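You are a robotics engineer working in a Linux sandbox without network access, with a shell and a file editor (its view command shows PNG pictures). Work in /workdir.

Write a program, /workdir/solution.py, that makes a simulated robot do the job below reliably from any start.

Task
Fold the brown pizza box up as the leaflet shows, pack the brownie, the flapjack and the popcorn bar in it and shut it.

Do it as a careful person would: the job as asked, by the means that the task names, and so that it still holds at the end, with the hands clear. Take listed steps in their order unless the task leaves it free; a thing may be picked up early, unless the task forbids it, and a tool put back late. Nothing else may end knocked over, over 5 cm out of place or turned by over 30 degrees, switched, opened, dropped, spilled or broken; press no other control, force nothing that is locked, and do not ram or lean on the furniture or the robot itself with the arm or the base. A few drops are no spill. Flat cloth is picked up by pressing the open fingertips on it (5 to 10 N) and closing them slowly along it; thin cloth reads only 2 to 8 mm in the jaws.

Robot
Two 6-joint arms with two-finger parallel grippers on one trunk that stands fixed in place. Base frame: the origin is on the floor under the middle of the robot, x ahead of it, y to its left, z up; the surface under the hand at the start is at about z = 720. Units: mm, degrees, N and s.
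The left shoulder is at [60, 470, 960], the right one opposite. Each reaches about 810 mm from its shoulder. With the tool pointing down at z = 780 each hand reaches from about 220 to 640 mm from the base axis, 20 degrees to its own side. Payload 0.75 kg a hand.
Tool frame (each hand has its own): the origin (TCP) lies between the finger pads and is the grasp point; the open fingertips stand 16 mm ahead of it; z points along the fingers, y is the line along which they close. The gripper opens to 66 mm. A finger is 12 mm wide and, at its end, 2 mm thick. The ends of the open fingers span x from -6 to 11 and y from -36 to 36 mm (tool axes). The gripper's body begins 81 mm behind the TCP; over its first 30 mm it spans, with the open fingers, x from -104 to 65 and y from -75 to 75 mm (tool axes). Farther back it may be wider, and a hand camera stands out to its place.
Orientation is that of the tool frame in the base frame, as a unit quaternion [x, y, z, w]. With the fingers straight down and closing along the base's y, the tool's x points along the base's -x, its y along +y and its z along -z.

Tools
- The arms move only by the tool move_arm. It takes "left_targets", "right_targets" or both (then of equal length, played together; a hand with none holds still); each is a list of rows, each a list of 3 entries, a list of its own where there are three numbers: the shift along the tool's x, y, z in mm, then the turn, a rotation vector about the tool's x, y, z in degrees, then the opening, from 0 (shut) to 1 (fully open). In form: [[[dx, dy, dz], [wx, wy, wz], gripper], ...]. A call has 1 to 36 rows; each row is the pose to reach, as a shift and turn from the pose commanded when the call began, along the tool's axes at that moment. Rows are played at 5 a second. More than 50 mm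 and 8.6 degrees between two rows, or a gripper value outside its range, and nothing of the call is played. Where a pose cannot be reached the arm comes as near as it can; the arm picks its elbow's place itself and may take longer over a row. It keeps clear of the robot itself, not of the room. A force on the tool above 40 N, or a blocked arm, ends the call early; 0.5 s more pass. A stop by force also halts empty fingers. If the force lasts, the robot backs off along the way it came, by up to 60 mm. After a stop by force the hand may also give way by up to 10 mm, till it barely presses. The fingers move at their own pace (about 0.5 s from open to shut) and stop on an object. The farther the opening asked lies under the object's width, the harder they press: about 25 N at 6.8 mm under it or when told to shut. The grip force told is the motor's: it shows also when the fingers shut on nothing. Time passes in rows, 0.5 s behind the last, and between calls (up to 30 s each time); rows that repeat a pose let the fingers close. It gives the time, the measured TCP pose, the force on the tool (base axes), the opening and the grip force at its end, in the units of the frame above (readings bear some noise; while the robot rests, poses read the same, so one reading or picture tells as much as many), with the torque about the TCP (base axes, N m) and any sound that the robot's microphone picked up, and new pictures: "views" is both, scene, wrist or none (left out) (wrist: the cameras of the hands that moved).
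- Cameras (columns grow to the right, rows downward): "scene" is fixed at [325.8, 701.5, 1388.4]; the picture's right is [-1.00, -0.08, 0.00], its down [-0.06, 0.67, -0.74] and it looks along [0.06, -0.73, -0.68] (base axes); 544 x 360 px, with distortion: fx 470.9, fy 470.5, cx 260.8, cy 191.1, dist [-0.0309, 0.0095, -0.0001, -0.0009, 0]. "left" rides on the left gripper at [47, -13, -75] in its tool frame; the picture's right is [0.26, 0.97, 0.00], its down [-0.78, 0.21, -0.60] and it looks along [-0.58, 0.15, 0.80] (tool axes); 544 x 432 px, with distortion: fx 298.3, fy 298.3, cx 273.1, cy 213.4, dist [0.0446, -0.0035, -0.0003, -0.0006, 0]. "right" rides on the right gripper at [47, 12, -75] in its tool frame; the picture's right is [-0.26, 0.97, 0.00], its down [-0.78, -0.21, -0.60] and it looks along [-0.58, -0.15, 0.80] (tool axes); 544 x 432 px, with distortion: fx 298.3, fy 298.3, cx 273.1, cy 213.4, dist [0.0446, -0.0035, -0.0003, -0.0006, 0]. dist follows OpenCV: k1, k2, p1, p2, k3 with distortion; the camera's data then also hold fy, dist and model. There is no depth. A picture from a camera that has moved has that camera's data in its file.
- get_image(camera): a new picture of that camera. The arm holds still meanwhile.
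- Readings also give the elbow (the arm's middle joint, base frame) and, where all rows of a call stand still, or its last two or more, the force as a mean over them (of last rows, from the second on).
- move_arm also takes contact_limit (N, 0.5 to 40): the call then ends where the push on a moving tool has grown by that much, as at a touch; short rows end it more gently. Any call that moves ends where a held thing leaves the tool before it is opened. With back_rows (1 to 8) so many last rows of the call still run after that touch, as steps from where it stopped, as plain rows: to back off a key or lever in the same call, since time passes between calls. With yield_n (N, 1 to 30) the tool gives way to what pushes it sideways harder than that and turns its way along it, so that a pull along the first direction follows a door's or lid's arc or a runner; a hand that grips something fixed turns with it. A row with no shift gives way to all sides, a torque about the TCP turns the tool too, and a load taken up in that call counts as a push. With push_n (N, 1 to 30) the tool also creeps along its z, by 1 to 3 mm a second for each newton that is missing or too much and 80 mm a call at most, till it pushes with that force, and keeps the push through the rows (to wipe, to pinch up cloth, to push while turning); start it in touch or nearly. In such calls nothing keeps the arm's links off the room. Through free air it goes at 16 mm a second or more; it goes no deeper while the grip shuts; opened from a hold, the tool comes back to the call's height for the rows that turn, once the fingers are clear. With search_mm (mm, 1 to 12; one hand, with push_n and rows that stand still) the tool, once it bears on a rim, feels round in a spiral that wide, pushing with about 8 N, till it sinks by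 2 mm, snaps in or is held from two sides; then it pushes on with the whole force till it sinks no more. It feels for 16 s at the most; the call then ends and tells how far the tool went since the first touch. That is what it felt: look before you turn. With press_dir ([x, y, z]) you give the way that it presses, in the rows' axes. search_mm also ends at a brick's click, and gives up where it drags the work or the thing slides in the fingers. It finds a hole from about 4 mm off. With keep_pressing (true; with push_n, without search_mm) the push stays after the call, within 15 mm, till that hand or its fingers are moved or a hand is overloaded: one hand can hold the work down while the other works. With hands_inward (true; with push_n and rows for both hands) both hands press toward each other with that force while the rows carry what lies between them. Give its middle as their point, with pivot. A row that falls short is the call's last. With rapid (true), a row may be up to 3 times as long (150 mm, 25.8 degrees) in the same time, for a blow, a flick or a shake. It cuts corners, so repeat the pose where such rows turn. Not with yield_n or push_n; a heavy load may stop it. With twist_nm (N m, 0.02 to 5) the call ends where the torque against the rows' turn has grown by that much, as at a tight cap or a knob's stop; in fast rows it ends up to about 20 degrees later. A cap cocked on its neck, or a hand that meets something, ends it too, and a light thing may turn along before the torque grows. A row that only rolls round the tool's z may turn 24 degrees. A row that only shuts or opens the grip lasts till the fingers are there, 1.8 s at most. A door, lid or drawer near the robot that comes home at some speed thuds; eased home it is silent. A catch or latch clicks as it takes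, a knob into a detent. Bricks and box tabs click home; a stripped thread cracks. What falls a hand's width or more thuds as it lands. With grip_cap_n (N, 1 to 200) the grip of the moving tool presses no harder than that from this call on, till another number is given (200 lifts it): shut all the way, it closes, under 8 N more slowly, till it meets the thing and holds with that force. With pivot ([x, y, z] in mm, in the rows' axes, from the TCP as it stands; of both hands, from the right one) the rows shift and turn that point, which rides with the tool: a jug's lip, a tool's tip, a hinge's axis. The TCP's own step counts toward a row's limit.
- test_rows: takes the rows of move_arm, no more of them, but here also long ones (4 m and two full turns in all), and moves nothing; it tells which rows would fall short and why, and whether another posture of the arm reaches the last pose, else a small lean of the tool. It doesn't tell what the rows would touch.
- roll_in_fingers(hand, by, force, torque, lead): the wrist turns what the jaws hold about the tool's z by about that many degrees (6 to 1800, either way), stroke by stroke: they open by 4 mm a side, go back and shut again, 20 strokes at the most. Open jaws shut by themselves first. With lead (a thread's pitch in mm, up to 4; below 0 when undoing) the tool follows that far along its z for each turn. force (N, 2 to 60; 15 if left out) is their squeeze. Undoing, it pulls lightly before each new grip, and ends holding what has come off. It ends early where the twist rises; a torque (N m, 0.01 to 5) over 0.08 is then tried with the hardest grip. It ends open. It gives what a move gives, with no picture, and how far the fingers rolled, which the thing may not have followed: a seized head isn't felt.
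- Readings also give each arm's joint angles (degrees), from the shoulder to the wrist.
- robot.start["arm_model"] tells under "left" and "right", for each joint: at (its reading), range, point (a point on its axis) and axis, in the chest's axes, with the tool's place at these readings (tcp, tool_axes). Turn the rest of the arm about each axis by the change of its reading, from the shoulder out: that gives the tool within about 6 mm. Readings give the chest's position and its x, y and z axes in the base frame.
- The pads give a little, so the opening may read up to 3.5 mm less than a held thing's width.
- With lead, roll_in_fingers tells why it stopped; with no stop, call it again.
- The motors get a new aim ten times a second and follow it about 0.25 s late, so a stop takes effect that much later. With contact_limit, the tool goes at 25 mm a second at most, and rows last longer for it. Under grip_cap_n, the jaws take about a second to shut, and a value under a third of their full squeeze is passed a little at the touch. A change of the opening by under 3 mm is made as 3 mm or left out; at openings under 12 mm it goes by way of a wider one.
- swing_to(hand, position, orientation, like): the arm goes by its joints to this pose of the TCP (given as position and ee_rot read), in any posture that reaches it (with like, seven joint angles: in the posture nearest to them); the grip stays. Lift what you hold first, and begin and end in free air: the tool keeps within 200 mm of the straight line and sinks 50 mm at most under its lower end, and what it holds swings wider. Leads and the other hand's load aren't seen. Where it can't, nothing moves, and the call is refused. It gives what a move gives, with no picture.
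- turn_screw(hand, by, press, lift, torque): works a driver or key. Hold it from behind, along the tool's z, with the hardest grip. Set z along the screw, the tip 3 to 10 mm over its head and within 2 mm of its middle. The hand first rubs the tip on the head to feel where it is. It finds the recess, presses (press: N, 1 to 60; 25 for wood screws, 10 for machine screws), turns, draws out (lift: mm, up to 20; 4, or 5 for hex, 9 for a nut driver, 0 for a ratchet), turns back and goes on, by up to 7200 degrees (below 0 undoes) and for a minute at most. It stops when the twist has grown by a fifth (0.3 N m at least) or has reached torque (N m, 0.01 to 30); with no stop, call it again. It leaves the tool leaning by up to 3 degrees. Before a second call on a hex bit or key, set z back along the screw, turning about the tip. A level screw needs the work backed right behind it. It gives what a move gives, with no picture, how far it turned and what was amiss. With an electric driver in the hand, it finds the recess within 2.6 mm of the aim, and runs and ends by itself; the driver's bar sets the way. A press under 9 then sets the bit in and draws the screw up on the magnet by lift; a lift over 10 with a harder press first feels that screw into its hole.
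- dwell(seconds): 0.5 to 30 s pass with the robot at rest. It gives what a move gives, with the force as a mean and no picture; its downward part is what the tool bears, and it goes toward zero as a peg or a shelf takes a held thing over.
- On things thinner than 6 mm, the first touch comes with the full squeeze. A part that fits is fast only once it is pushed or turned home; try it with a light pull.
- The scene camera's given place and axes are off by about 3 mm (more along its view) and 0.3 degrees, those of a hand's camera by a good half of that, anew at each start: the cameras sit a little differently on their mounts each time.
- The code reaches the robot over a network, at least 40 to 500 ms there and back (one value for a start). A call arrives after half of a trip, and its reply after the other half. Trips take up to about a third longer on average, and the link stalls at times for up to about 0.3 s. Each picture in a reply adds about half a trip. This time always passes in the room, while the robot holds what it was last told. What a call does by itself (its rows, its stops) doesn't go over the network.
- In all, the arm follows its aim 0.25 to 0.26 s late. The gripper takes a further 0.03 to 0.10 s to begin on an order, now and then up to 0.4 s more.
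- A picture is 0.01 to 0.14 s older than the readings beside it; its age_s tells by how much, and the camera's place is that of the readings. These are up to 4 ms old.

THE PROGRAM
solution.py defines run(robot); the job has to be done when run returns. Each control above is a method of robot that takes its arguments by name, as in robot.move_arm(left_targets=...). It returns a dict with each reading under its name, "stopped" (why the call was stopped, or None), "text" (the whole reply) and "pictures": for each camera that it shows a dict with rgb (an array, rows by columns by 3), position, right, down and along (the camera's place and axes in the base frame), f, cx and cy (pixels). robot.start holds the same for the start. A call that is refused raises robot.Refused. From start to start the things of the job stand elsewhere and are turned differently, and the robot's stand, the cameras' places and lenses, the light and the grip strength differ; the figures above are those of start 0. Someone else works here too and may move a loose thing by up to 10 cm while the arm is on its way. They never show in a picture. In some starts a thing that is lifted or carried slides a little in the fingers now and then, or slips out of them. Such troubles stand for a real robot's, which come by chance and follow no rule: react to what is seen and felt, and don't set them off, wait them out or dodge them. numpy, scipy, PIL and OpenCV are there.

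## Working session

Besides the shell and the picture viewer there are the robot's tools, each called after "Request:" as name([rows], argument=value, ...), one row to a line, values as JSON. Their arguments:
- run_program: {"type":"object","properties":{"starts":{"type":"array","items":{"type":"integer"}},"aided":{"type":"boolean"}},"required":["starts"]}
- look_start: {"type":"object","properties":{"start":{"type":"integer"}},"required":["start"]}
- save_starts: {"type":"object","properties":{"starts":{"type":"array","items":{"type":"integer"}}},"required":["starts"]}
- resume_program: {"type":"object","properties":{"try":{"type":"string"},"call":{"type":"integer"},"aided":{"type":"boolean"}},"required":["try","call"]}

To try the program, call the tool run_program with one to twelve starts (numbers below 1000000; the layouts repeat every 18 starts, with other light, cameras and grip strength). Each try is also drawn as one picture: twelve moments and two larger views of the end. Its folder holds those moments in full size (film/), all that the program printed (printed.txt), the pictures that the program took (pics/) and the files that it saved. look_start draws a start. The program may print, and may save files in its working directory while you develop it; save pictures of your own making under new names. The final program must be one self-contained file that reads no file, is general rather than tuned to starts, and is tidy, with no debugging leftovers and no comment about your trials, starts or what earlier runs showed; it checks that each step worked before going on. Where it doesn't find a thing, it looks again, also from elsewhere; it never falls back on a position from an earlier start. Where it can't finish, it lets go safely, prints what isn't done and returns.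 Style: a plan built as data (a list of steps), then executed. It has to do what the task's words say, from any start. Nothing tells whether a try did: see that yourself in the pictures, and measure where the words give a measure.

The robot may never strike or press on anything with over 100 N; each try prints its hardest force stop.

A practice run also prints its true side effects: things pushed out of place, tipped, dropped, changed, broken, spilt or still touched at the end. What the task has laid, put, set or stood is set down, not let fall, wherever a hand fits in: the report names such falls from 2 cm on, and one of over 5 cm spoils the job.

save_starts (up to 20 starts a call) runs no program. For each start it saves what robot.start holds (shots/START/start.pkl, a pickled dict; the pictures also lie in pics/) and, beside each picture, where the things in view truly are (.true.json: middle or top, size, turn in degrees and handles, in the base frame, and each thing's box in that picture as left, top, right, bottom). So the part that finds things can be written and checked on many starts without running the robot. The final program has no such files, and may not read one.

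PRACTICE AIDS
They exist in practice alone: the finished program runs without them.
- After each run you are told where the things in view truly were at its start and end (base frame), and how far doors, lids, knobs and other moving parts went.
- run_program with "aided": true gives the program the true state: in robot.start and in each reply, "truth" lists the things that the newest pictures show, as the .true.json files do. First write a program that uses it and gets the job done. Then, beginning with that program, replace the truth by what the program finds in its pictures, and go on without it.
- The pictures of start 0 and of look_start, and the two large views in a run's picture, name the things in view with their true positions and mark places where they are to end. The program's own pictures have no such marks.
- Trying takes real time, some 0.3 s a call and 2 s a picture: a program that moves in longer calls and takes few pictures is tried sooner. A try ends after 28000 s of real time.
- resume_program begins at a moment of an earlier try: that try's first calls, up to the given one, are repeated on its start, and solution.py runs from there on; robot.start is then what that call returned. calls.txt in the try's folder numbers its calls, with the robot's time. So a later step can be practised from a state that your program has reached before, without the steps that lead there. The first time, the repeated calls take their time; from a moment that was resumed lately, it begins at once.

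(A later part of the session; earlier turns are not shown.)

```bash
cd /workdir; cat dev/aided.py dev/hook.py dev/mk.py dev/tail.py tmp/base.py tmp/v.py; ls runs; ls runs/021_start9 | head -40
```

```text
# ---- aided stand-ins for vision
def DUMP(**d):
    with open('looks.pkl','ab') as f: pickle.dump(d,f)
def aided_look(job,cameras,ranges,slid):
    rec,tr=job.rig.robot,job.rig.tracker; n0=rec.n; pri=tr.state.copy(),tr.spread.copy(); base=rec.last_full
    vs=job.rig.views(*cameras,*(['scene'] if ranges and SCENE else []))
    vs=[v for v in vs if v.name in HANDS]
    b=tr.box.folded(rec.ang); st=b.state.copy(); tru=rec.box+job.bias
    if slid>5 and np.linalg.norm((st[:3]-tru)*(1,1,2))>2: st[:3]=tru
    tr.expect(Box(st),np.r_[min(slid,4),min(slid,4),min(slid,4)/4,[3*(p.name in ranges)+1*(abs(b[p.name])>1) for p in PANELS[1:]]]); tr.refine(vs)
    sup=tr.support(vs,tr.box); LOG('     ',EST(tr),'sup %.2f/%d'%(sup.mean(),len(sup)))
    if sup.mean()>.6: job.bias+=.4*(tr.box.state[:3]-rec.box-job.bias)
    DUMP(base=base,calls=list(range(n0+1,rec.n+1)),cameras=cameras,ranges=ranges,slid=slid,prior=pri,post=(tr.state.copy(),tr.spread.copy()),ang=dict(rec.ang),box=rec.box,mounts=tr.mounts,tag=Rec.tag,things=copy.deepcopy(rec.things),bias=job.bias.copy(),arms={h:(a.droop,a.most_force) for h,a in job.rig.arms.items()})
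    tr.state[tr.BOX]=tr.box.folded(rec.ang).state
    for n in BAR_NAMES:
        if n in rec.things: t=rec.things[n]; job.bars[n]=Bar(vec(*t['centre'])-12*Z+np.r_[job.bias[:2],0],t['yaw'])
def aided_room(job,last_y):
    T=job.rig.robot.things; S=[]
    if 'leaflet' in T: t=T['leaflet']; S.append(fill(vec(*t['centre'][:2],720)+np.array([(-210,-96,0),(210,-96,0),(210,96,265),(-210,96,265)])@turn(Z,t['yaw']).T,15))
    t=T.get('small baking tray') or T['flapjack']; S.append(fill(vec(*t['centre'][:2],720)+np.array([(-80,-110,0),(80,-110,0),(80,110,0),(-80,110,0)])@turn(Z,t['yaw']).T,12))
    job.room=Room(S,last_y); LOG('room',last_y,[(n,T[n]['centre'],T[n]['yaw']) for n in T if n[:4] in('leaf','smal')])
def aided_survey(job):
    rig=job.rig; tr=rig.tracker; job.bias=np.zeros(3)
    for h,p in(('left',vec(340,230,950)),('right',vec(330,-150,960))):
        a=rig.arms[h]; c=a.command=(p,hand_rot(90,15,0)); rig.settle(h); a.restart(rig.reply,66); a.command=c
    v,_=rig.views('right','left'); best=[]
    for c in blank_candidates(v):
        t=copy.deepcopy(tr); t.expect(Box(np.r_[c,np.zeros(14)]),[5,5,2]); t.refine([v],unknown_place=True); best.append((t.support([v],t.box).sum(),t))
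    tr.__dict__.update(max(best,key=lambda b:b[0])[1].__dict__); LOG([b[0] for b in best],EST(tr))
    aided_room(job,box_points(job.box)[:,1].min()-10)
    for h,p,height,toward in(('right',(0,130,0),170,-60),('right',(0,40,0),130,80),('right',(-20,120,0),90,10),('left',(0,-90,0),160,-90),('left',(0,-110,0),110,-10),('left',(0,-120,0),80,-140)):
        if job.visit(h,job.box.to_base(p),height,toward): job.look([h],{},0.1)
Job.look=aided_look; SCENE=True
_attempt=Job.attempt
def attempt_logged(job,m):
    t=time.process_time(); n=job.rig.robot.n; before=dict(job.rig.robot.ang)
    try: _attempt(job,m)
    except Trouble as e:
        OUT(n,'!',e)
        if 'no room' in str(e): raise KeyError('no room')
        raise
    r=job.rig.robot
    OUT(f'{n}-{r.n}',type(m).__name__,r.box,' '.join(f'{ABB(k)}={a:.0f}' for k,a in r.ang.items() if abs(a-before.get(k,0))>1.5),getattr(m,'place',''),[job.box.to_box(b.origin).round().tolist() for b in job.bars.values()] if isinstance(m,Pack) else '')
Job.attempt=attempt_logged
def OUT(*a):
    LOG('==',*a)
    with open('out.txt','a') as f: print(*a,file=f)
def run(robot):
    rec=Rec(robot); job=Job(rec); rec.rig=job.rig; Rec.tag='survey'
    if RESUME:
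        d=pickle.loads(RESUME); tr=job.rig.tracker; tr.state,tr.spread=d['post']; tr.mounts=d['mounts']; job.bias=d['bias']; rec.things={**d['things'],**rec.things}; rec.ang={**d['ang'],**rec.ang}; rec.box=d['box']
        for h,a in job.rig.arms.items(): a.restart(robot.start,66); a.droop=d['arms'][h][0]; a.rows([a.pose]); job.rig.settle(h)
        aided_room(job,d['last_y']); job.look(HANDS,{},20)
    else: aided_survey(job)
    for i in range(*STEPS):
        Rec.tag=f's{i}'; OUT(f'STEP {i} at call {rec.n} t{job.rig.reply["time"]:.0f}')
        if not job.carry_out(PLAN[i][1]): OUT('FAILED',i); print('FAILED',i); break

# ---- development recorder
import pickle, time, copy, traceback
np.set_printoptions(precision=1, suppress=True, linewidth=200)
def LOG(*a):
    with open('log.txt','a') as f: print(*a,file=f)
SH={'front wall':'front','wall top':'top','inner wall':'inner','back wall':'back','lid':'lid','lid flap':'flap','right side':'near side','right front ear':'near front ear','right back ear':'near back ear','right lid wing':'near wing','left side':'far side','left front ear':'far front ear','left back ear':'far back ear','left lid wing':'far wing'}
def ABB(n): return ''.join(w[0] for w in n.split()).upper() if ' ' in n else n
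class Rec:
    tag=''
    def __init__(s,robot):
        s.r=robot; s.start=robot.start; s.Refused=robot.Refused; s.n=0; s.rig=None; s.ang={}; s.box=None; s.things={}; s.last_full=0; s.note('start',robot.start,{})
    def note(s,name,r,k):
        o=''
        if 'left_position' in r: s.last_full=s.n
        for t in r.get('pictures') and r.get('truth') or []: s.things[t['name']]=t
        if r.get('pictures') and r.get('truth'):
            T={t['name'][16:]:t for t in r['truth'] if t['name'].startswith('brown p')}
            if '' in T: o=f"TRUE {T['']['centre']} {T['']['yaw']%360} t{T['']['tilt']} "; s.box=vec(*T['']['centre'][:2],T['']['yaw']%360)
            for n,t in T.items():
                if n in SH: s.ang[SH[n]]=t['now']
            o+=' '.join(f"{ABB(SH[n])}={t['now']:.0f}" for n,t in T.items() if n in SH and abs(t['now'])>.6)
        e=''; want={}
        for h in HANDS:
            if h+'_targets' in k and s.rig:
                a=s.rig.arms[h]; B=s.rig.tracker.box.axes; want[h]=(a.command,a.joints,a.sense,a.droop.copy(),a.pose.push)
                m=a.measured(r); tz=vec(*[min((m.pos+m.rot@vec(x,sg*m.opening/2,z))[2]-720 for x,z in((-1.6,16.3),(8,16.9))) for sg in(-1,1)])
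                if tz.max()<8: e+=f"z{tz} "
                e+=f"{h[0]}{len(k[h+'_targets'])}: e{(a.measured(r).pos-a.pose.pos)@B} F{(vec(*r[h+'_wrist_force'])@B).round()} T{(vec(*r[h+'_torque'])@m.rot)[0]:.2f} g{r[h+'_grip_width']}/{r[h+'_gripper_force']} "
        extra=[l for l in r.get('text','').split('\n') if l and not l.startswith(('left_','right_','chest','time','left joints','right joints','taken'))]
        LOG(s.n,f"t{r.get('time',0):.0f}",Rec.tag,name[:3],e,o,('!! '+str(extra)[:200]) if r.get('stopped') or extra else '')
        d=dict(r,tag=Rec.tag,n=s.n,want=want,pictures={c:dict(p,rgb=None) for c,p in r.get('pictures',{}).items()},track=(s.rig.tracker.state.copy(),s.rig.tracker.spread.astype('f4'),s.rig.tracker.mounts) if s.rig else None)
        with open('log.pkl','ab') as f: pickle.dump(d,f)
        for c,p in r.get('pictures',{}).items(): cv2.imwrite(f'{c}_{s.n:03d}_{Rec.tag.replace(" ","")}.jpg',p['rgb'][...,::-1],[1,98,cv2.IMWRITE_JPEG_SAMPLING_FACTOR,cv2.IMWRITE_JPEG_SAMPLING_FACTOR_444])
    def __getattr__(s,name):
        def call(**k):
            r=getattr(s.r,name)(**k); s.n+=1; s.note(name,r,k); return r
        return call
def EST(tr): b=tr.box; return f"EST {b.state[:3]} "+' '.join(f"{ABB(p.name)}={b[p.name]:.0f}" for p in PANELS[1:] if abs(b[p.name])>.6)
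_reaches=Arm.reaches
def reaches_logged(self,pose):
    ok=_reaches(self,pose)
    if not ok: Arm.last_miss=(Rec.tag,self.hand,np.degrees(self.readings_for(pose)))
    return ok
Arm.reaches=reaches_logged
# mk.py aided FROM TO [RUN CALL]  : builds solution.py
import sys,glob,pickle
A=sys.argv[1:]; src=''.join(open(f).read() for f in sorted(glob.glob('/workdir/src/p*.py'))); res=None; extra=''
if len(A)>3:
    exec(open('/workdir/tmp/base.py').read()); d=rundir(A[3]); L=[l for l in loadall(d+'/looks.pkl') if l['base']<=int(A[4])][-1]
    L['last_y']=float([l for l in open(d+'/log.txt') if l.startswith('room')][0].split()[1]); L.pop('prior'); res=pickle.dumps(L); print('resume from look at',L['base'],L['tag'])
    extra='_V=View\nclass View(_V):\n    def __init__(s,n,r):\n        if n in r.get("pictures",{}): _V.__init__(s,n,r)\ndef measure_mount(v): pass\n'
src+=f'\nRESUME={res!r}\nSTEPS=({A[1]},{A[2]})\n'+extra+''.join(open(f'/workdir/dev/{n}.py').read() for n in('hook',A[0],'tail'))
open('/workdir/solution.py','w').write(src); compile(src,'s','exec')
_run=run
def run(robot):
    try: _run(robot)
    except Exception as e: LOG('EXC',traceback.format_exc()[-600:],getattr(Arm,'last_miss','')); print('EXC',str(e)[:80],getattr(Arm,'last_miss',''))
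import glob,pickle,sys,time
sys.path.insert(0,'/workdir/tmp')
for f in sorted(glob.glob('/workdir/src/p*.py')): exec(compile(open(f).read(),f,'exec'))
from mont import mont
np.set_printoptions(precision=2,suppress=True,linewidth=220)
def loadall(p):
    L=[]
    with open(p,'rb') as f:
        while 1:
            try: L.append(pickle.load(f))
            except EOFError: return L
CEN={'front wall':(0,-116.2),'wall top':(0,-144.2),'right side':(111.1,0),'left side':(-111.1,0),'inner wall':(0,-171.5),'back wall':(0,116.3),'lid':(0,227.4),'':(0,0),'left front ear':(-111,-117.6),'right front ear':(111,-117.6),'left back ear':(-111,115.85),'right back ear':(111,115.85)}
def flat_truth(things):
    T={t['name'][16:]:t for t in things if t['name'].startswith('brown p')}
    a=np.array([complex(*CEN[k]) for k in CEN if k in T]); b=np.array([complex(*T[k]['centre'][:2]) for k in CEN if k in T])
    yaw=np.angle(((b-b.mean())*np.conj(a-a.mean())).sum()); t=b.mean()-a.mean()*np.exp(1j*yaw); return vec(t.real,t.imag,np.degrees(yaw)%360)
def overlay(tr,v,box=None,sc=1):
    im=cv2.resize((255*(v.rgb[...,::-1]/255)**.75).astype('uint8'),None,fx=sc,fy=sc,interpolation=cv2.INTER_CUBIC); ch,m,px,dark=tr.strokes_in(v,box or tr.box)
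    if len(ch):
        for p,c in zip(px,v.peaks(px,dark)): cv2.line(im,*(((p[0,[2,-3]]+.5)*sc-.5)*16).astype(int).tolist(),(0,int(255*c),int(255*(1-c))),1,cv2.LINE_AA,4)
    return im
def rundir(n): return sorted(glob.glob(f'/workdir/runs/{n}*'))[-1]
def withpics(d,r):
    for c,p in r['pictures'].items(): p['rgb']=cv2.imread(glob.glob(f"{d}/{c}_{r['n']:03d}_*.jpg")[0])[...,::-1]
    return r
def tracker_at(r):
    t=Tracker(r['track'][2]); t.state=r['track'][0].copy(); t.spread=r['track'][1].astype(float); return t
import sys,glob,re; sys.path.insert(0,'tmp')
from mont import *
d=sorted(glob.glob('runs/'+sys.argv[1]+'*'))[-1]
f=[x for pat in sys.argv[2].split(',') for x in sorted(glob.glob(d+'/'+pat+'*.jpg'))]
cols=int(sys.argv[3]) if len(sys.argv)>3 else 3; sc=float(sys.argv[4]) if len(sys.argv)>4 else 1
ims=[(255*(cv2.imread(i)/255)**.75).astype('uint8') for i in f]
if len(sys.argv)>5:
    x0,y0,x1,y1=map(int,sys.argv[5].split(',')); ims=[i[y0:y1,x0:x1] for i in ims]
ims=[cv2.resize(i,None,fx=sc,fy=sc,interpolation=cv2.INTER_CUBIC if sc>1 else cv2.INTER_AREA) for i in ims]
mont(ims,'tmp/a.png',cols,1,[x.split('/')[-1][:-4] for x in f])
002_start0
003_start0
003_start12
003_start3
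003_start6
004_start12
005_start0
006_start0
007_start0
008_start0
009_start0
010_start0
011_start0
012_start0
013_start0
014_start0
015_start0
016_start0
017_start0
018_start0
019_start0
020_start0
020_start13
021_start0
021_start12
021_start5
021_start9
calls.txt
film
film.png
left_000_.jpg
left_004_survey.jpg
left_012_survey.jpg
left_014_survey.jpg
left_016_survey.jpg
log.pkl
log.txt
looks.pkl
out.txt
pics
printed.txt
right_000_.jpg
right_003_survey.jpg
right_006_survey.jpg
right_008_survey.jpg
right_010_survey.jpg
right_019_s0.jpg
right_025_s0.jpg
right_028_s0.jpg
right_034_s0.jpg
right_037_s0.jpg
right_043_s0.jpg
right_046_s0.jpg
right_052_s0.jpg
right_055_s0.jpg
right_061_s0.jpg
right_064_s0.jpg
right_070_s0.jpg
right_073_s0.jpg
right_079_s0.jpg
right_082_s0.jpg
right_088_s0.jpg
right_091_s0.jpg
right_097_s0.jpg
right_100_s0.jpg
right_106_s0.jpg
right_109_s0.jpg
```

```bash
cd /workdir; sed -n 1,75p runs/021_start9/log.txt | cut -c1-190
```

```text
0 t0  sta  TRUE [382.0, -154.0, 721.0] 170.0 t0  
1 t1 survey swi   
2 t2 survey swi   
3 t0 survey get  TRUE [382.0, -154.0, 721.0] 170.0 t0  
4 t0 survey get  TRUE [382.0, -154.0, 721.0] 170.0 t0  
[np.float64(131.00978635882097), np.float64(99.5824455200196), np.float64(65.61951375029822)] EST [ 376.3 -148.7  169.5] 
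room -517.3601405824627 [('small baking tray', [428.0, 234.0, 723.0], -89.0)]
5 t11 survey mov r14: e[-0.1  2.8 -0.1] F[-5. -7. -1.] T0.14 g66.0/0.1   
6 t0 survey get  TRUE [382.0, -154.0, 721.0] 170.0 t0  
      EST [ 374.8 -148.9  168.9]  sup 0.93/87
7 t18 survey mov r28: e[ 1.5 -0.7 -3. ] F[ 0. -1.  3.] T-0.05 g66.0/0.1   
8 t0 survey get  TRUE [382.0, -154.0, 721.0] 170.0 t0  
      EST [ 374.2 -149.4  169.3]  sup 0.87/132
9 t22 survey mov r14: e[ 0.2 -0.8  3.3] F[-5. -7. -2.] T0.09 g66.0/0.1   
10 t0 survey get  TRUE [382.0, -154.0, 721.0] 170.0 t0  
      EST [ 373.8 -149.9  169.5]  sup 0.92/49
11 t27 survey mov l20: e[ 0.4 -1.5 -5.4] F[ 13. -12.  -1.] T0.04 g66.0/0.0   
12 t0 survey get  TRUE [382.0, -154.0, 721.0] 170.0 t0  
      EST [ 378.1 -153.2  168.7]  sup 0.90/179
13 t32 survey mov l18: e[ 0.9  1.4 -0.9] F[ 13. -15.  -1.] T0.08 g66.0/0.1   
14 t0 survey get  TRUE [382.0, -154.0, 721.0] 170.0 t0  
      EST [ 378.1 -153.3  168.8]  sup 0.92/79
15 t38 survey mov l20: e[-0.7  0.1 -1.3] F[ 14. -13.   1.] T-0.08 g66.0/0.1   
16 t0 survey get  TRUE [382.0, -154.0, 721.0] 170.0 t0  
      EST [ 378.4 -153.5  168.7]  sup 0.91/154
== STEP 0 at call 16 t38
17 t42 s0 mov l16: e[ 3.9 -1.2  3.5] F[-7.  4.  2.] T0.12 g66.0/0.1   
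18 t46 s0 mov r14: e[-1.3  3.9 -4.9] F[5. 3. 2.] T-0.08 g66.0/0.0   
19 t0 s0 get  TRUE [382.0, -154.0, 721.0] 170.0 t0  
      EST [ 376.6 -153.4  168.5]  sup 0.80/45
20 t47 s0 mov r2: e[-1.8  3.7 -1.3] F[-1.  0.  3.] T-0.03 g66.0/0.2   
21 t50 s0 mov z[-0.4  2. ] r9: e[ 1.1  0.3 -1. ] F[-3. -3. 18.] T-0.04 g65.4/0.1   
22 t52 s0 mov z[1.8 2. ] r6: e[-0.   0.2 -1. ] F[-10.  -7.   8.] T-0.59 g63.1/4.1   
23 t56 s0 mov r15: e[ 2.5  1.1 -1.6] F[-3.  2. 14.] T-0.23 g53.6/0.1   
24 t60 s0 mov r15: e[ 3.5 -4.  -1.3] F[7. 8. 1.] T0.10 g65.8/0.1   
25 t0 s0 get  TRUE [382.0, -152.0, 721.0] 170.0 t0  
26 t0 s0 get  TRUE [382.0, -152.0, 721.0] 170.0 t0  
      EST [ 377.6 -151.2  168.3] FS=-2 sup 0.76/45
== 16-26 Crease [ 382. -152.  170.]   
27 t62 s0 mov r5: e[ 0.7 -0.8 -0.1] F[-1.  0.  3.] T-0.02 g65.8/0.1   
28 t0 s0 get  TRUE [382.0, -152.0, 721.0] 170.0 t0  
      EST [ 377.4 -150.5  168.4] FS=-1 sup 0.81/46
29 t64 s0 mov r2: e[-0.3 -0.4  0.9] F[4. 5. 4.] T-0.09 g65.8/0.1   
30 t66 s0 mov z[0.2 2.2] r9: e[-1.4 -1.6 -0.5] F[ 1.  3. 15.] T-0.50 g65.3/0.0   
31 t68 s0 mov z[2.8 2.7] r6: e[ 0.7 -0.1 -0.1] F[-9. -8.  8.] T-0.58 g59.4/5.1   
32 t72 s0 mov r15: e[ 1.3  1.3 -1. ] F[-3. -2. 10.] T-0.10 g53.3/0.2   
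33 t76 s0 mov r15: e[-0.6  0.3 -0.3] F[8. 7. 0.] T0.06 g65.7/0.1   
34 t0 s0 get  TRUE [380.0, -153.0, 722.0] 169.0 t0  
35 t0 s0 get  TRUE [380.0, -153.0, 722.0] 169.0 t0  
      EST [ 375.7 -152.3  167.7] FS=-2 sup 0.77/44
== 26-35 Crease [ 380. -153.  169.]   
36 t78 s0 mov r5: e[ 1.9 -0.2 -1.1] F[-1. -0.  4.] T-0.02 g65.7/0.0   
37 t0 s0 get  TRUE [380.0, -153.0, 722.0] 169.0 t0  
      EST [ 375.3 -151.6  167.8] FS=-1 sup 0.78/46
38 t80 s0 mov r2: e[ 2.2  2.3 -0.8] F[6. 6. 3.] T-0.02 g65.7/0.0   
39 t83 s0 mov z[0.5 2.6] r9: e[-1.4 -2.1 -0.2] F[ 1.  2. 16.] T-0.64 g65.5/0.1   
40 t84 s0 mov z[2.7 2.8] r6: e[-0.2 -1.7 -0.1] F[-8. -8.  7.] T-0.53 g60.1/4.9   
41 t88 s0 mov r15: e[ 1.2 -0.3 -1.4] F[-1.  0. 12.] T-0.16 g51.5/0.0   
42 t92 s0 mov r15: e[-3.1 -1.2  0.5] F[8. 9. 1.] T0.09 g65.7/0.2   
43 t0 s0 get  TRUE [381.0, -153.0, 721.0] 169.0 t0  
44 t0 s0 get  TRUE [381.0, -153.0, 721.0] 169.0 t0  
      EST [ 375.7 -151.1  167.4] FS=-2 sup 0.76/44
== 35-44 Crease [ 381. -153.  169.]   
45 t94 s0 mov r5: e[ 0.  -0.2  0. ] F[1. 1. 4.] T-0.03 g65.7/0.1   
46 t0 s0 get  TRUE [381.0, -153.0, 721.0] 169.0 t0  
      EST [ 375.4 -151.3  167.7] FS=-1 sup 0.82/46
47 t96 s0 mov r2: e[0.2 1.1 0.1] F[5. 5. 2.] T-0.05 g65.7/0.1   
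48 t98 s0 mov z[0.4 2.6] r9: e[-1.   0.3 -0.2] F[-0.  1. 18.] T-0.72 g65.8/0.2   
49 t100 s0 mov z[3.3 3.3] r6: e[-0.2  0.4  0.3] F[-8. -8.  7.] T-0.54 g61.0/5.6   
50 t104 s0 mov r15: e[ 1.8  1.7 -1. ] F[-0.  3. 13.] T-0.33 g51.7/0.1   
51 t108 s0 mov r15: e[-0.5 -1.8  1.4] F[7. 8. 0.] T0.08 g66.0/0.1   
52 t0 s0 get  TRUE [381.0, -152.0, 721.0] 168.0 t0  
53 t0 s0 get  TRUE [381.0, -152.0, 721.0] 168.0 t0  
      EST [ 375.9 -150.2  167.1] FS=-2 sup 0.75/45
== 44-53 Crease [ 381. -152.  168.]   
```

```bash
cd /workdir; cat dev/e8.py; grep -v '^ ' runs/020_start0/log.txt | sed -n 18,60p | cut -c1-190
```

```text
def run(robot):
    b=XP(robot); b.find(); rig=b.rig
    def OUT(*a):
        with open('out.txt','a') as f: print(*a,file=f)
    for name,hu,W,v,sg in (('far side',-86.5,49.2,30,-1),('near wing',82.5,38.5,240,1)):
        d=66-W-4
        def P(z,phi,g,gc,f): return b.P((hu-sg*d,v,z),tool(180,-sg*phi,0),g,sg,(0,0,-f),gc)
        def zs():
            m=rig.measured('right'); return vec(*[(m.pos+m.rot@vec(8,s*m.opening/2,16.9))[2]-720 for s in(sg,-sg)])
        def G(): return f"{rig.reply['right_grip_width']}/{rig.reply['right_gripper_force']:.0f}"
        b.go('above',right=[P(100,-2.6,66,66,0)],free=True,look=['right'])
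        for k,(tilt,caps) in enumerate([(None,0)]+[(t,(12,)) for t in(0.8,1.4,2,2.6,3.2)]+[(t,(6,12)) for t in(0.8,1.4,2,2.6,3.2)]):
            b.go('above',right=[P(25,-2.6,66,66,0)],free=True,look=['right'],doubt=[5,5,1] if k else None)
            if tilt is None:
                b.go('down',right=[P(2,2,66,66,0),P(2,2,66,66,20)],pace=6,hold=1); OUT(name,-2,zs())
                for t in (0,2,3,5,7): b.go('V',right=[P(max(2,66*sin(t)-1),-t,66,66,20)],pace=6,hold=1); OUT(name,t,zs())
            else:
                b.go('down',right=[P(2,-tilt,66,66,0),P(2,-tilt,66,66,20)],pace=6,hold=1); o=[zs()]
                b.go('pinch',right=[P(2,-tilt,66,0,20)],hold=3,grip_cap_n=caps[0]); o+=[G(),zs()]
                b.go('roll',right=[P(2,a,66,0,20) for a in (.7-tilt,1.4-tilt,2.1-tilt)],pace=8); o+=[G(),zs()]
                b.go('roll',right=[P(2,a,66,0,20) for a in (2.1-tilt,2,4,7,10)],pace=8,pic='wrist',grip_cap_n=caps[-1]); o+=[G(),zs()]
                OUT(tilt,caps,*o,'->',b.rec.ang.get(name))
                b.go('open',right=[P(2,10,66,66,0)],hold=2)
            b.go('up',right=[P(25,0,66,66,0)],free=True)
16 t27 above mov r2: e[ 0.1 -1.1  2.8] F[13.  4.  3.] T-0.12 g66.0/0.2  TRUE [370.0, -119.0, 721.0] 195.0 t0  
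17 t29 down mov z[3.  2.3] r9: e[-1.4  0.6  2. ] F[-3. -1. 19.] T0.58 g65.7/0.1   
18 t36 pinch mov z[2.8 1.5] r4: e[1.2 0.5 1.5] F[-2. -0. 20.] T0.80 g59.4/12.6   
19 t37 roll mov z[3.  3.2] r3: e[6.  0.  1.3] F[-3. -2. 14.] T0.43 g38.7/3.2   
20 t39 roll mov z[3.3 3.7] r6: e[ 9.5 -0.9 -3.2] F[-2. -2.  8.] T0.16 g2.4/1.4  TRUE [384.0, -111.0, 721.0] 193.0 t0  
21 t41 open mov r6: e[1.  0.3 2.8] F[-2. -1. -2.] T0.04 g66.0/0.0   
22 t42 up mov r2: e[-0.5  0.9  1.1] F[11.  5.  3.] T0.03 g66.0/0.1   
23 t43 above mov r2: e[ 0.3 -1.6 -0.3] F[13.  4.  2.] T-0.08 g66.0/0.1  TRUE [369.0, -116.0, 721.0] 193.0 t0  
24 t46 down mov z[3.  1.3] r10: e[-0.4 -0.4  1.8] F[ 5.  3. 21.] T0.59 g65.7/0.1   
25 t52 pinch mov z[2.9 0.8] r4: e[ 2.  -0.6  1.6] F[-1. -1. 22.] T0.92 g60.6/12.2   
26 t54 roll mov z[3.1 3.2] r3: e[ 2.  -0.4  1.7] F[-8. -4. 11.] T0.62 g60.3/11.8   
27 t56 roll mov r6: e[ 8.4 -0.8 -0.5] F[-0. -2. 14.] T0.46 g37.8/1.8  TRUE [374.0, -115.0, 721.0] 193.0 t0  
28 t58 open mov r7: e[0.2 0.1 3. ] F[ 0. -0. -1.] T0.03 g66.0/0.1   
29 t59 up mov r2: e[-0.6  1.6  1.4] F[11.  5.  3.] T-0.07 g66.0/0.1   
30 t60 above mov r2: e[ 0.7 -0.4 -0.5] F[12.  5.  3.] T-0.09 g66.0/0.1  TRUE [369.0, -118.0, 721.0] 193.0 t0  
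31 t63 down mov z[3.1 1. ] r9: e[-0.8 -0.3  2.1] F[ 4.  3. 19.] T0.53 g65.7/0.0   
32 t70 pinch mov z[2.8 0.4] r4: e[ 1.7 -0.2  1.7] F[-1. -1. 21.] T0.84 g60.3/12.0   
33 t71 roll mov z[3.  2.6] r3: e[ 1.7 -0.3  1.7] F[-7. -4. 13.] T0.68 g60.3/11.9   
34 t73 roll mov r6: e[ 2.3 -0.4  1.3] F[-8. -3. 11.] T0.76 g59.4/9.8  TRUE [369.0, -118.0, 721.0] 193.0 t0 FS=15 
35 t74 open mov r6: e[-0.8 -1.   2.9] F[-6. -3. -0.] T0.28 g66.0/0.1   
36 t76 up mov r2: e[-1.4  0.6 -0.1] F[11.  5.  2.] T-0.00 g66.0/0.0   
37 t77 above mov r2: e[ 1.2 -0.9  0.6] F[12.  5.  2.] T-0.10 g66.0/0.1  TRUE [369.0, -117.0, 722.0] 193.0 t0  
38 t80 down mov z[3.2 0.6] r10: e[-2.1 -0.9  2.3] F[ 6.  3. 21.] T-0.09 g66.0/0.0   
39 t86 pinch mov z[3.1 0.6] r4: e[-2.9 -1.1  2.2] F[ 6.  3. 20.] T0.24 g58.8/11.5   
40 t87 roll mov z[3.5 3.4] r3: e[-2.2 -1.1  2.6] F[-12.  -4.  10.] T0.47 g58.5/11.0   
41 t89 roll mov r6: e[ 6.4  0.4 -0.3] F[-3. -1. 13.] T0.43 g36.9/0.7  TRUE [372.0, -116.0, 721.0] 193.0 t0  
42 t91 open mov r7: e[1.7 1.1 2.9] F[ 5.  2. -0.] T-0.02 g66.0/0.0   
43 t92 up mov r2: e[ 0.   1.1 -1.3] F[10.  5.  3.] T0.01 g66.0/0.1   
44 t94 above mov r2: e[-0.  -1.4 -0.4] F[13.  6.  3.] T-0.10 g66.0/0.1  TRUE [366.0, -119.0, 721.0] 193.0 t0  
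45 t96 down mov z[3.8 0.4] r10: e[-0.9  0.   2.9] F[-3. -2. 21.] T-0.50 g64.8/0.0   
46 t103 pinch mov z[3.2 0.6] r4: e[-2.7 -0.1  2.7] F[ 1.  1. 19.] T0.05 g55.8/12.2   
47 t104 roll mov z[3.4 2.6] r3: e[-2.2 -0.   2.5] F[-11.  -6.   9.] T0.44 g55.8/12.0   
48 t106 roll mov r6: e[-0.4  1.1  1.4] F[-12.  -6.   7.] T0.56 g55.2/10.8  TRUE [367.0, -119.0, 721.0] 192.0 t0 FS=14 
49 t108 open mov r7: e[-1.7  1.6  2.8] F[-6. -3. -2.] T0.06 g66.0/0.1   
50 t109 up mov r2: e[-0.9  2.3  0.6] F[12.  4.  2.] T-0.03 g66.0/0.0   
51 t110 above mov r2: e[ 1.2 -1.2  0.3] F[12.  6.  2.] T-0.09 g66.0/0.0  TRUE [364.0, -120.0, 721.0] 192.0 t0  
52 t113 down mov z[3.4 2.4] r9: e[-1.6 -0.3  2.2] F[ 3.  3. 19.] T0.53 g65.4/0.2   
53 t119 pinch mov z[3.1 1.8] r4: e[ 1.  -0.3  1.8] F[-4. -1. 22.] T0.93 g59.4/4.8   
54 t120 roll mov z[3.4 4.2] r3: e[ 1.2 -0.3  1.9] F[-7. -3. 12.] T0.63 g59.4/3.1   
55 t122 roll mov r6: e[ 8.5 -0.9 -0.8] F[ 2.  1. 12.] T0.20 g29.7/1.1  TRUE [371.0, -118.0, 721.0] 192.0 t0 FS=1 
56 t124 open mov r6: e[-0.3  0.6  3. ] F[ 1.  0. -0.] T0.10 g66.0/0.0   
57 t126 up mov r2: e[-0.6 -0.   0.9] F[10.  5.  2.] T-0.11 g66.0/0.0   
58 t127 above mov r2: e[-0.4 -1.  -0.3] F[11.  5.  2.] T-0.13 g66.0/0.1  TRUE [364.0, -120.0, 721.0] 192.0 t0 FS=1 
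```

```bash
cd /workdir; cat runs/020_start0/out.txt runs/020_start13/out.txt | cut -c1-200; grep -n -A16 '== STEP 5' runs/021_start12/log.txt | cut -c1-220
```

```text
far side -2 [2.8 5.3]
far side 0 [2.9 2.4]
far side 2 [2.6 0. ]
far side 3 [ 3.3 -0.1]
far side 5 [5.5 0.3]
far side 7 [7.8 0. ]
0.8 (12,) [3.  2.3] 59.4/13 [2.8 1.5] 38.7/3 [3.  3.2] 2.4/1 [3.3 3.7] -> 0.1
1.4 (12,) [3.  1.3] 60.6/12 [2.9 0.8] 60.3/12 [3.1 3.2] 37.8/2 [3.4 9.1] -> 0.1
2 (12,) [3.1 1. ] 60.3/12 [2.8 0.4] 60.3/12 [3.  2.6] 59.4/10 [ 3.3 13. ] -> 14.8
2.6 (12,) [3.2 0.6] 58.8/12 [3.1 0.6] 58.5/11 [3.5 3.4] 36.9/1 [3.5 9.3] -> 0.1
3.2 (12,) [3.8 0.4] 55.8/12 [3.2 0.6] 55.8/12 [3.4 2.6] 55.2/11 [ 3.6 12.8] -> 14.3
0.8 (6, 12) [3.4 2.4] 59.4/5 [3.1 1.8] 59.4/3 [3.4 4.2] 29.7/1 [3.7 8.1] -> 0.9
1.4 (6, 12) [3.3 1.2] 61.2/7 [3.2 0.8] 61.2/7 [3.5 3.4] 60.3/11 [ 3.6 13.2] -> 15.3
2 (6, 12) [3.4 1.1] 60.6/5 [3.3 0.8] 60.3/5 [3.5 3. ] 59.4/11 [ 3.9 13.7] -> 14.9
2.6 (6, 12) [3.4 0.9] 64.8/4 [3.4 0.8] 58.2/7 [3.5 3. ] 31.5/1 [3.7 8.5] -> 1.0
3.2 (6, 12) [4.4 0.7] 54.0/6 [3.4 0.7] 54.0/4 [3.5 2.9] 27.6/0 [3.6 7.8] -> 0.9
near wing -2 [3.1 5.1]
near wing 0 [3.8 3.4]
near wing 2 [5.6 3.3]
near wing 3 [6.9 3.2]
near wing 5 [9.3 3.2]
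near wing 7 [11.2  3.2]
far side -2 [3.2 6.1]
far side 0 [3.1 3.2]
far side 2 [3.  0.9]
far side 3 [3.  0.1]
far side 5 [5.1 0.2]
far side 7 [7.7 0.3]
0.8 (12,) [3.2 2.5] 60.8/9 [2.9 1.7] 48.6/3 [3.1 3.5] 25.9/1 [3.1 7.1] -> 0.1
1.4 (12,) [3.5 1.9] 60.8/10 [3.2 1.4] 60.8/10 [3.5 3.9] 43.2/2 [ 3.6 10.4] -> 0.3
2 (12,) [3.3 0.6] 61.4/10 [3.2 0.6] 61.4/10 [3.5 2.8] 60.8/11 [ 3.6 13.5] -> 15.4
2.6 (12,) [3.6 0.7] 58.9/10 [3.5 0.9] 58.9/10 [3.6 3.4] 58.2/9 [ 3.7 13.9] -> 15.7
3.2 (12,) [3.8 0.6] 57.0/10 [3.4 0.7] 56.6/10 [3.7 2.9] 55.7/10 [ 3.6 12.9] -> 14.9
0.8 (6, 12) [3.4 2.5] 60.2/7 [3.4 2.2] 60.2/7 [3.8 4.7] 59.2/10 [ 3.5 13.3] -> 14.3
1.4 (6, 12) [3.6 2.1] 61.4/4 [3.4 1.6] 61.4/4 [3.6 4.4] 60.5/10 [ 3.9 14.2] -> 15.9
2 (6, 12) [3.6 1.1] 62.4/7 [3.5 1. ] 62.4/7 [3.6 3.3] 61.4/10 [ 3.8 14. ] -> 17.2
2.6 (6, 12) [3.6 0.8] 59.5/7 [3.9 1.4] 59.2/6 [3.6 3.2] 46.4/7 [ 4.2 12.2] -> 11.1
3.2 (6, 12) [4.6 0.9] 54.1/4 [3.7 1. ] 40.0/6 [3.7 2.7] 39.4/10 [ 5.2 11.6] -> 9.5
near wing -2 [3.1 5.1]
near wing 0 [3.4 3.3]
near wing 2 [5.7 3. ]
near wing 3 [6.5 3. ]
near wing 5 [9.1 2.9]
near wing 7 [11.1  2.9]
365:== STEP 5 at call 269 t552
366-270 t561 s5 mov l36: e[-2.3 -1.3  1.3] F[ 3. -8.  2.] T-0.08 g65.7/0.0   
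367-271 t565 s5 mov l18: e[-2.1 -1.4  0.6] F[  7. -12.   1.] T0.00 g65.7/0.0   
368-272 t568 s5 mov r11: e[-2.5 -1.8  3.8] F[-7. -4. -3.] T0.12 g66.0/0.1   
369-273 t0 s5 get  TRUE [414.0, -31.0, 721.0] 192.0 t0 NBE=-8 FS=65 front=1 NS=78 FFE=-8 FBE=91 NFE=-8 
370-274 t0 s5 get  TRUE [414.0, -31.0, 721.0] 192.0 t0 NBE=-8 FS=65 front=1 NS=78 FFE=-8 FBE=91 NFE=-8 
371-      EST [415.5 -32.9 192.2] front=1 NS=78 NFE=-8 NBE=-8 FS=65 FFE=-5 FBE=91 sup 0.82/118
372-275 t570 s5 mov l6: e[-4.7  1.3  3.6] F[-0.  1.  3.] T-0.06 g0.0/16.3   
373-276 t572 s5 mov z[3.7 3.7] l7: e[-3.3 -1.2  2.1] F[ 2. -5. 17.] T0.05 g0.0/16.2   
374-277 t574 s5 mov r7: e[0.6 0.7 0.7] F[-2. -1.  3.] T0.08 g0.0/17.9   
375-278 t580 s5 mov r29: e[ 4.3 -0.5 -4.4] F[-3. -2.  1.] T0.08 g0.0/17.4   
376-279 t584 s5 mov r15: e[ 0.  -0.4 -1.2] F[ 0.  0. -5.] T-0.07 g66.0/0.0   
377-280 t587 s5 mov l11: e[-2.8 -3.2 -2.8] F[-2.  4. -5.] T-0.08 g65.7/0.0   
378-281 t0 s5 get  TRUE [417.0, -30.0, 721.0] 193.0 t0 NBE=1 FS=68 front=1 FFE=-8 NS=78 FBE=91 NFE=-8 
379-282 t0 s5 get  TRUE [417.0, -30.0, 721.0] 193.0 t0 NBE=1 FS=68 front=1 FFE=-8 NS=78 FBE=91 NFE=-8 
380-283 t0 s5 get  TRUE [417.0, -30.0, 721.0] 193.0 t0 NBE=1 FS=68 front=1 FFE=-8 NS=78 FBE=91 NFE=-8 
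381-      EST [418.3 -32.4 193.4] front=1 NS=78 NFE=-8 FS=68 FFE=-8 FBE=91 sup 0.81/127
```

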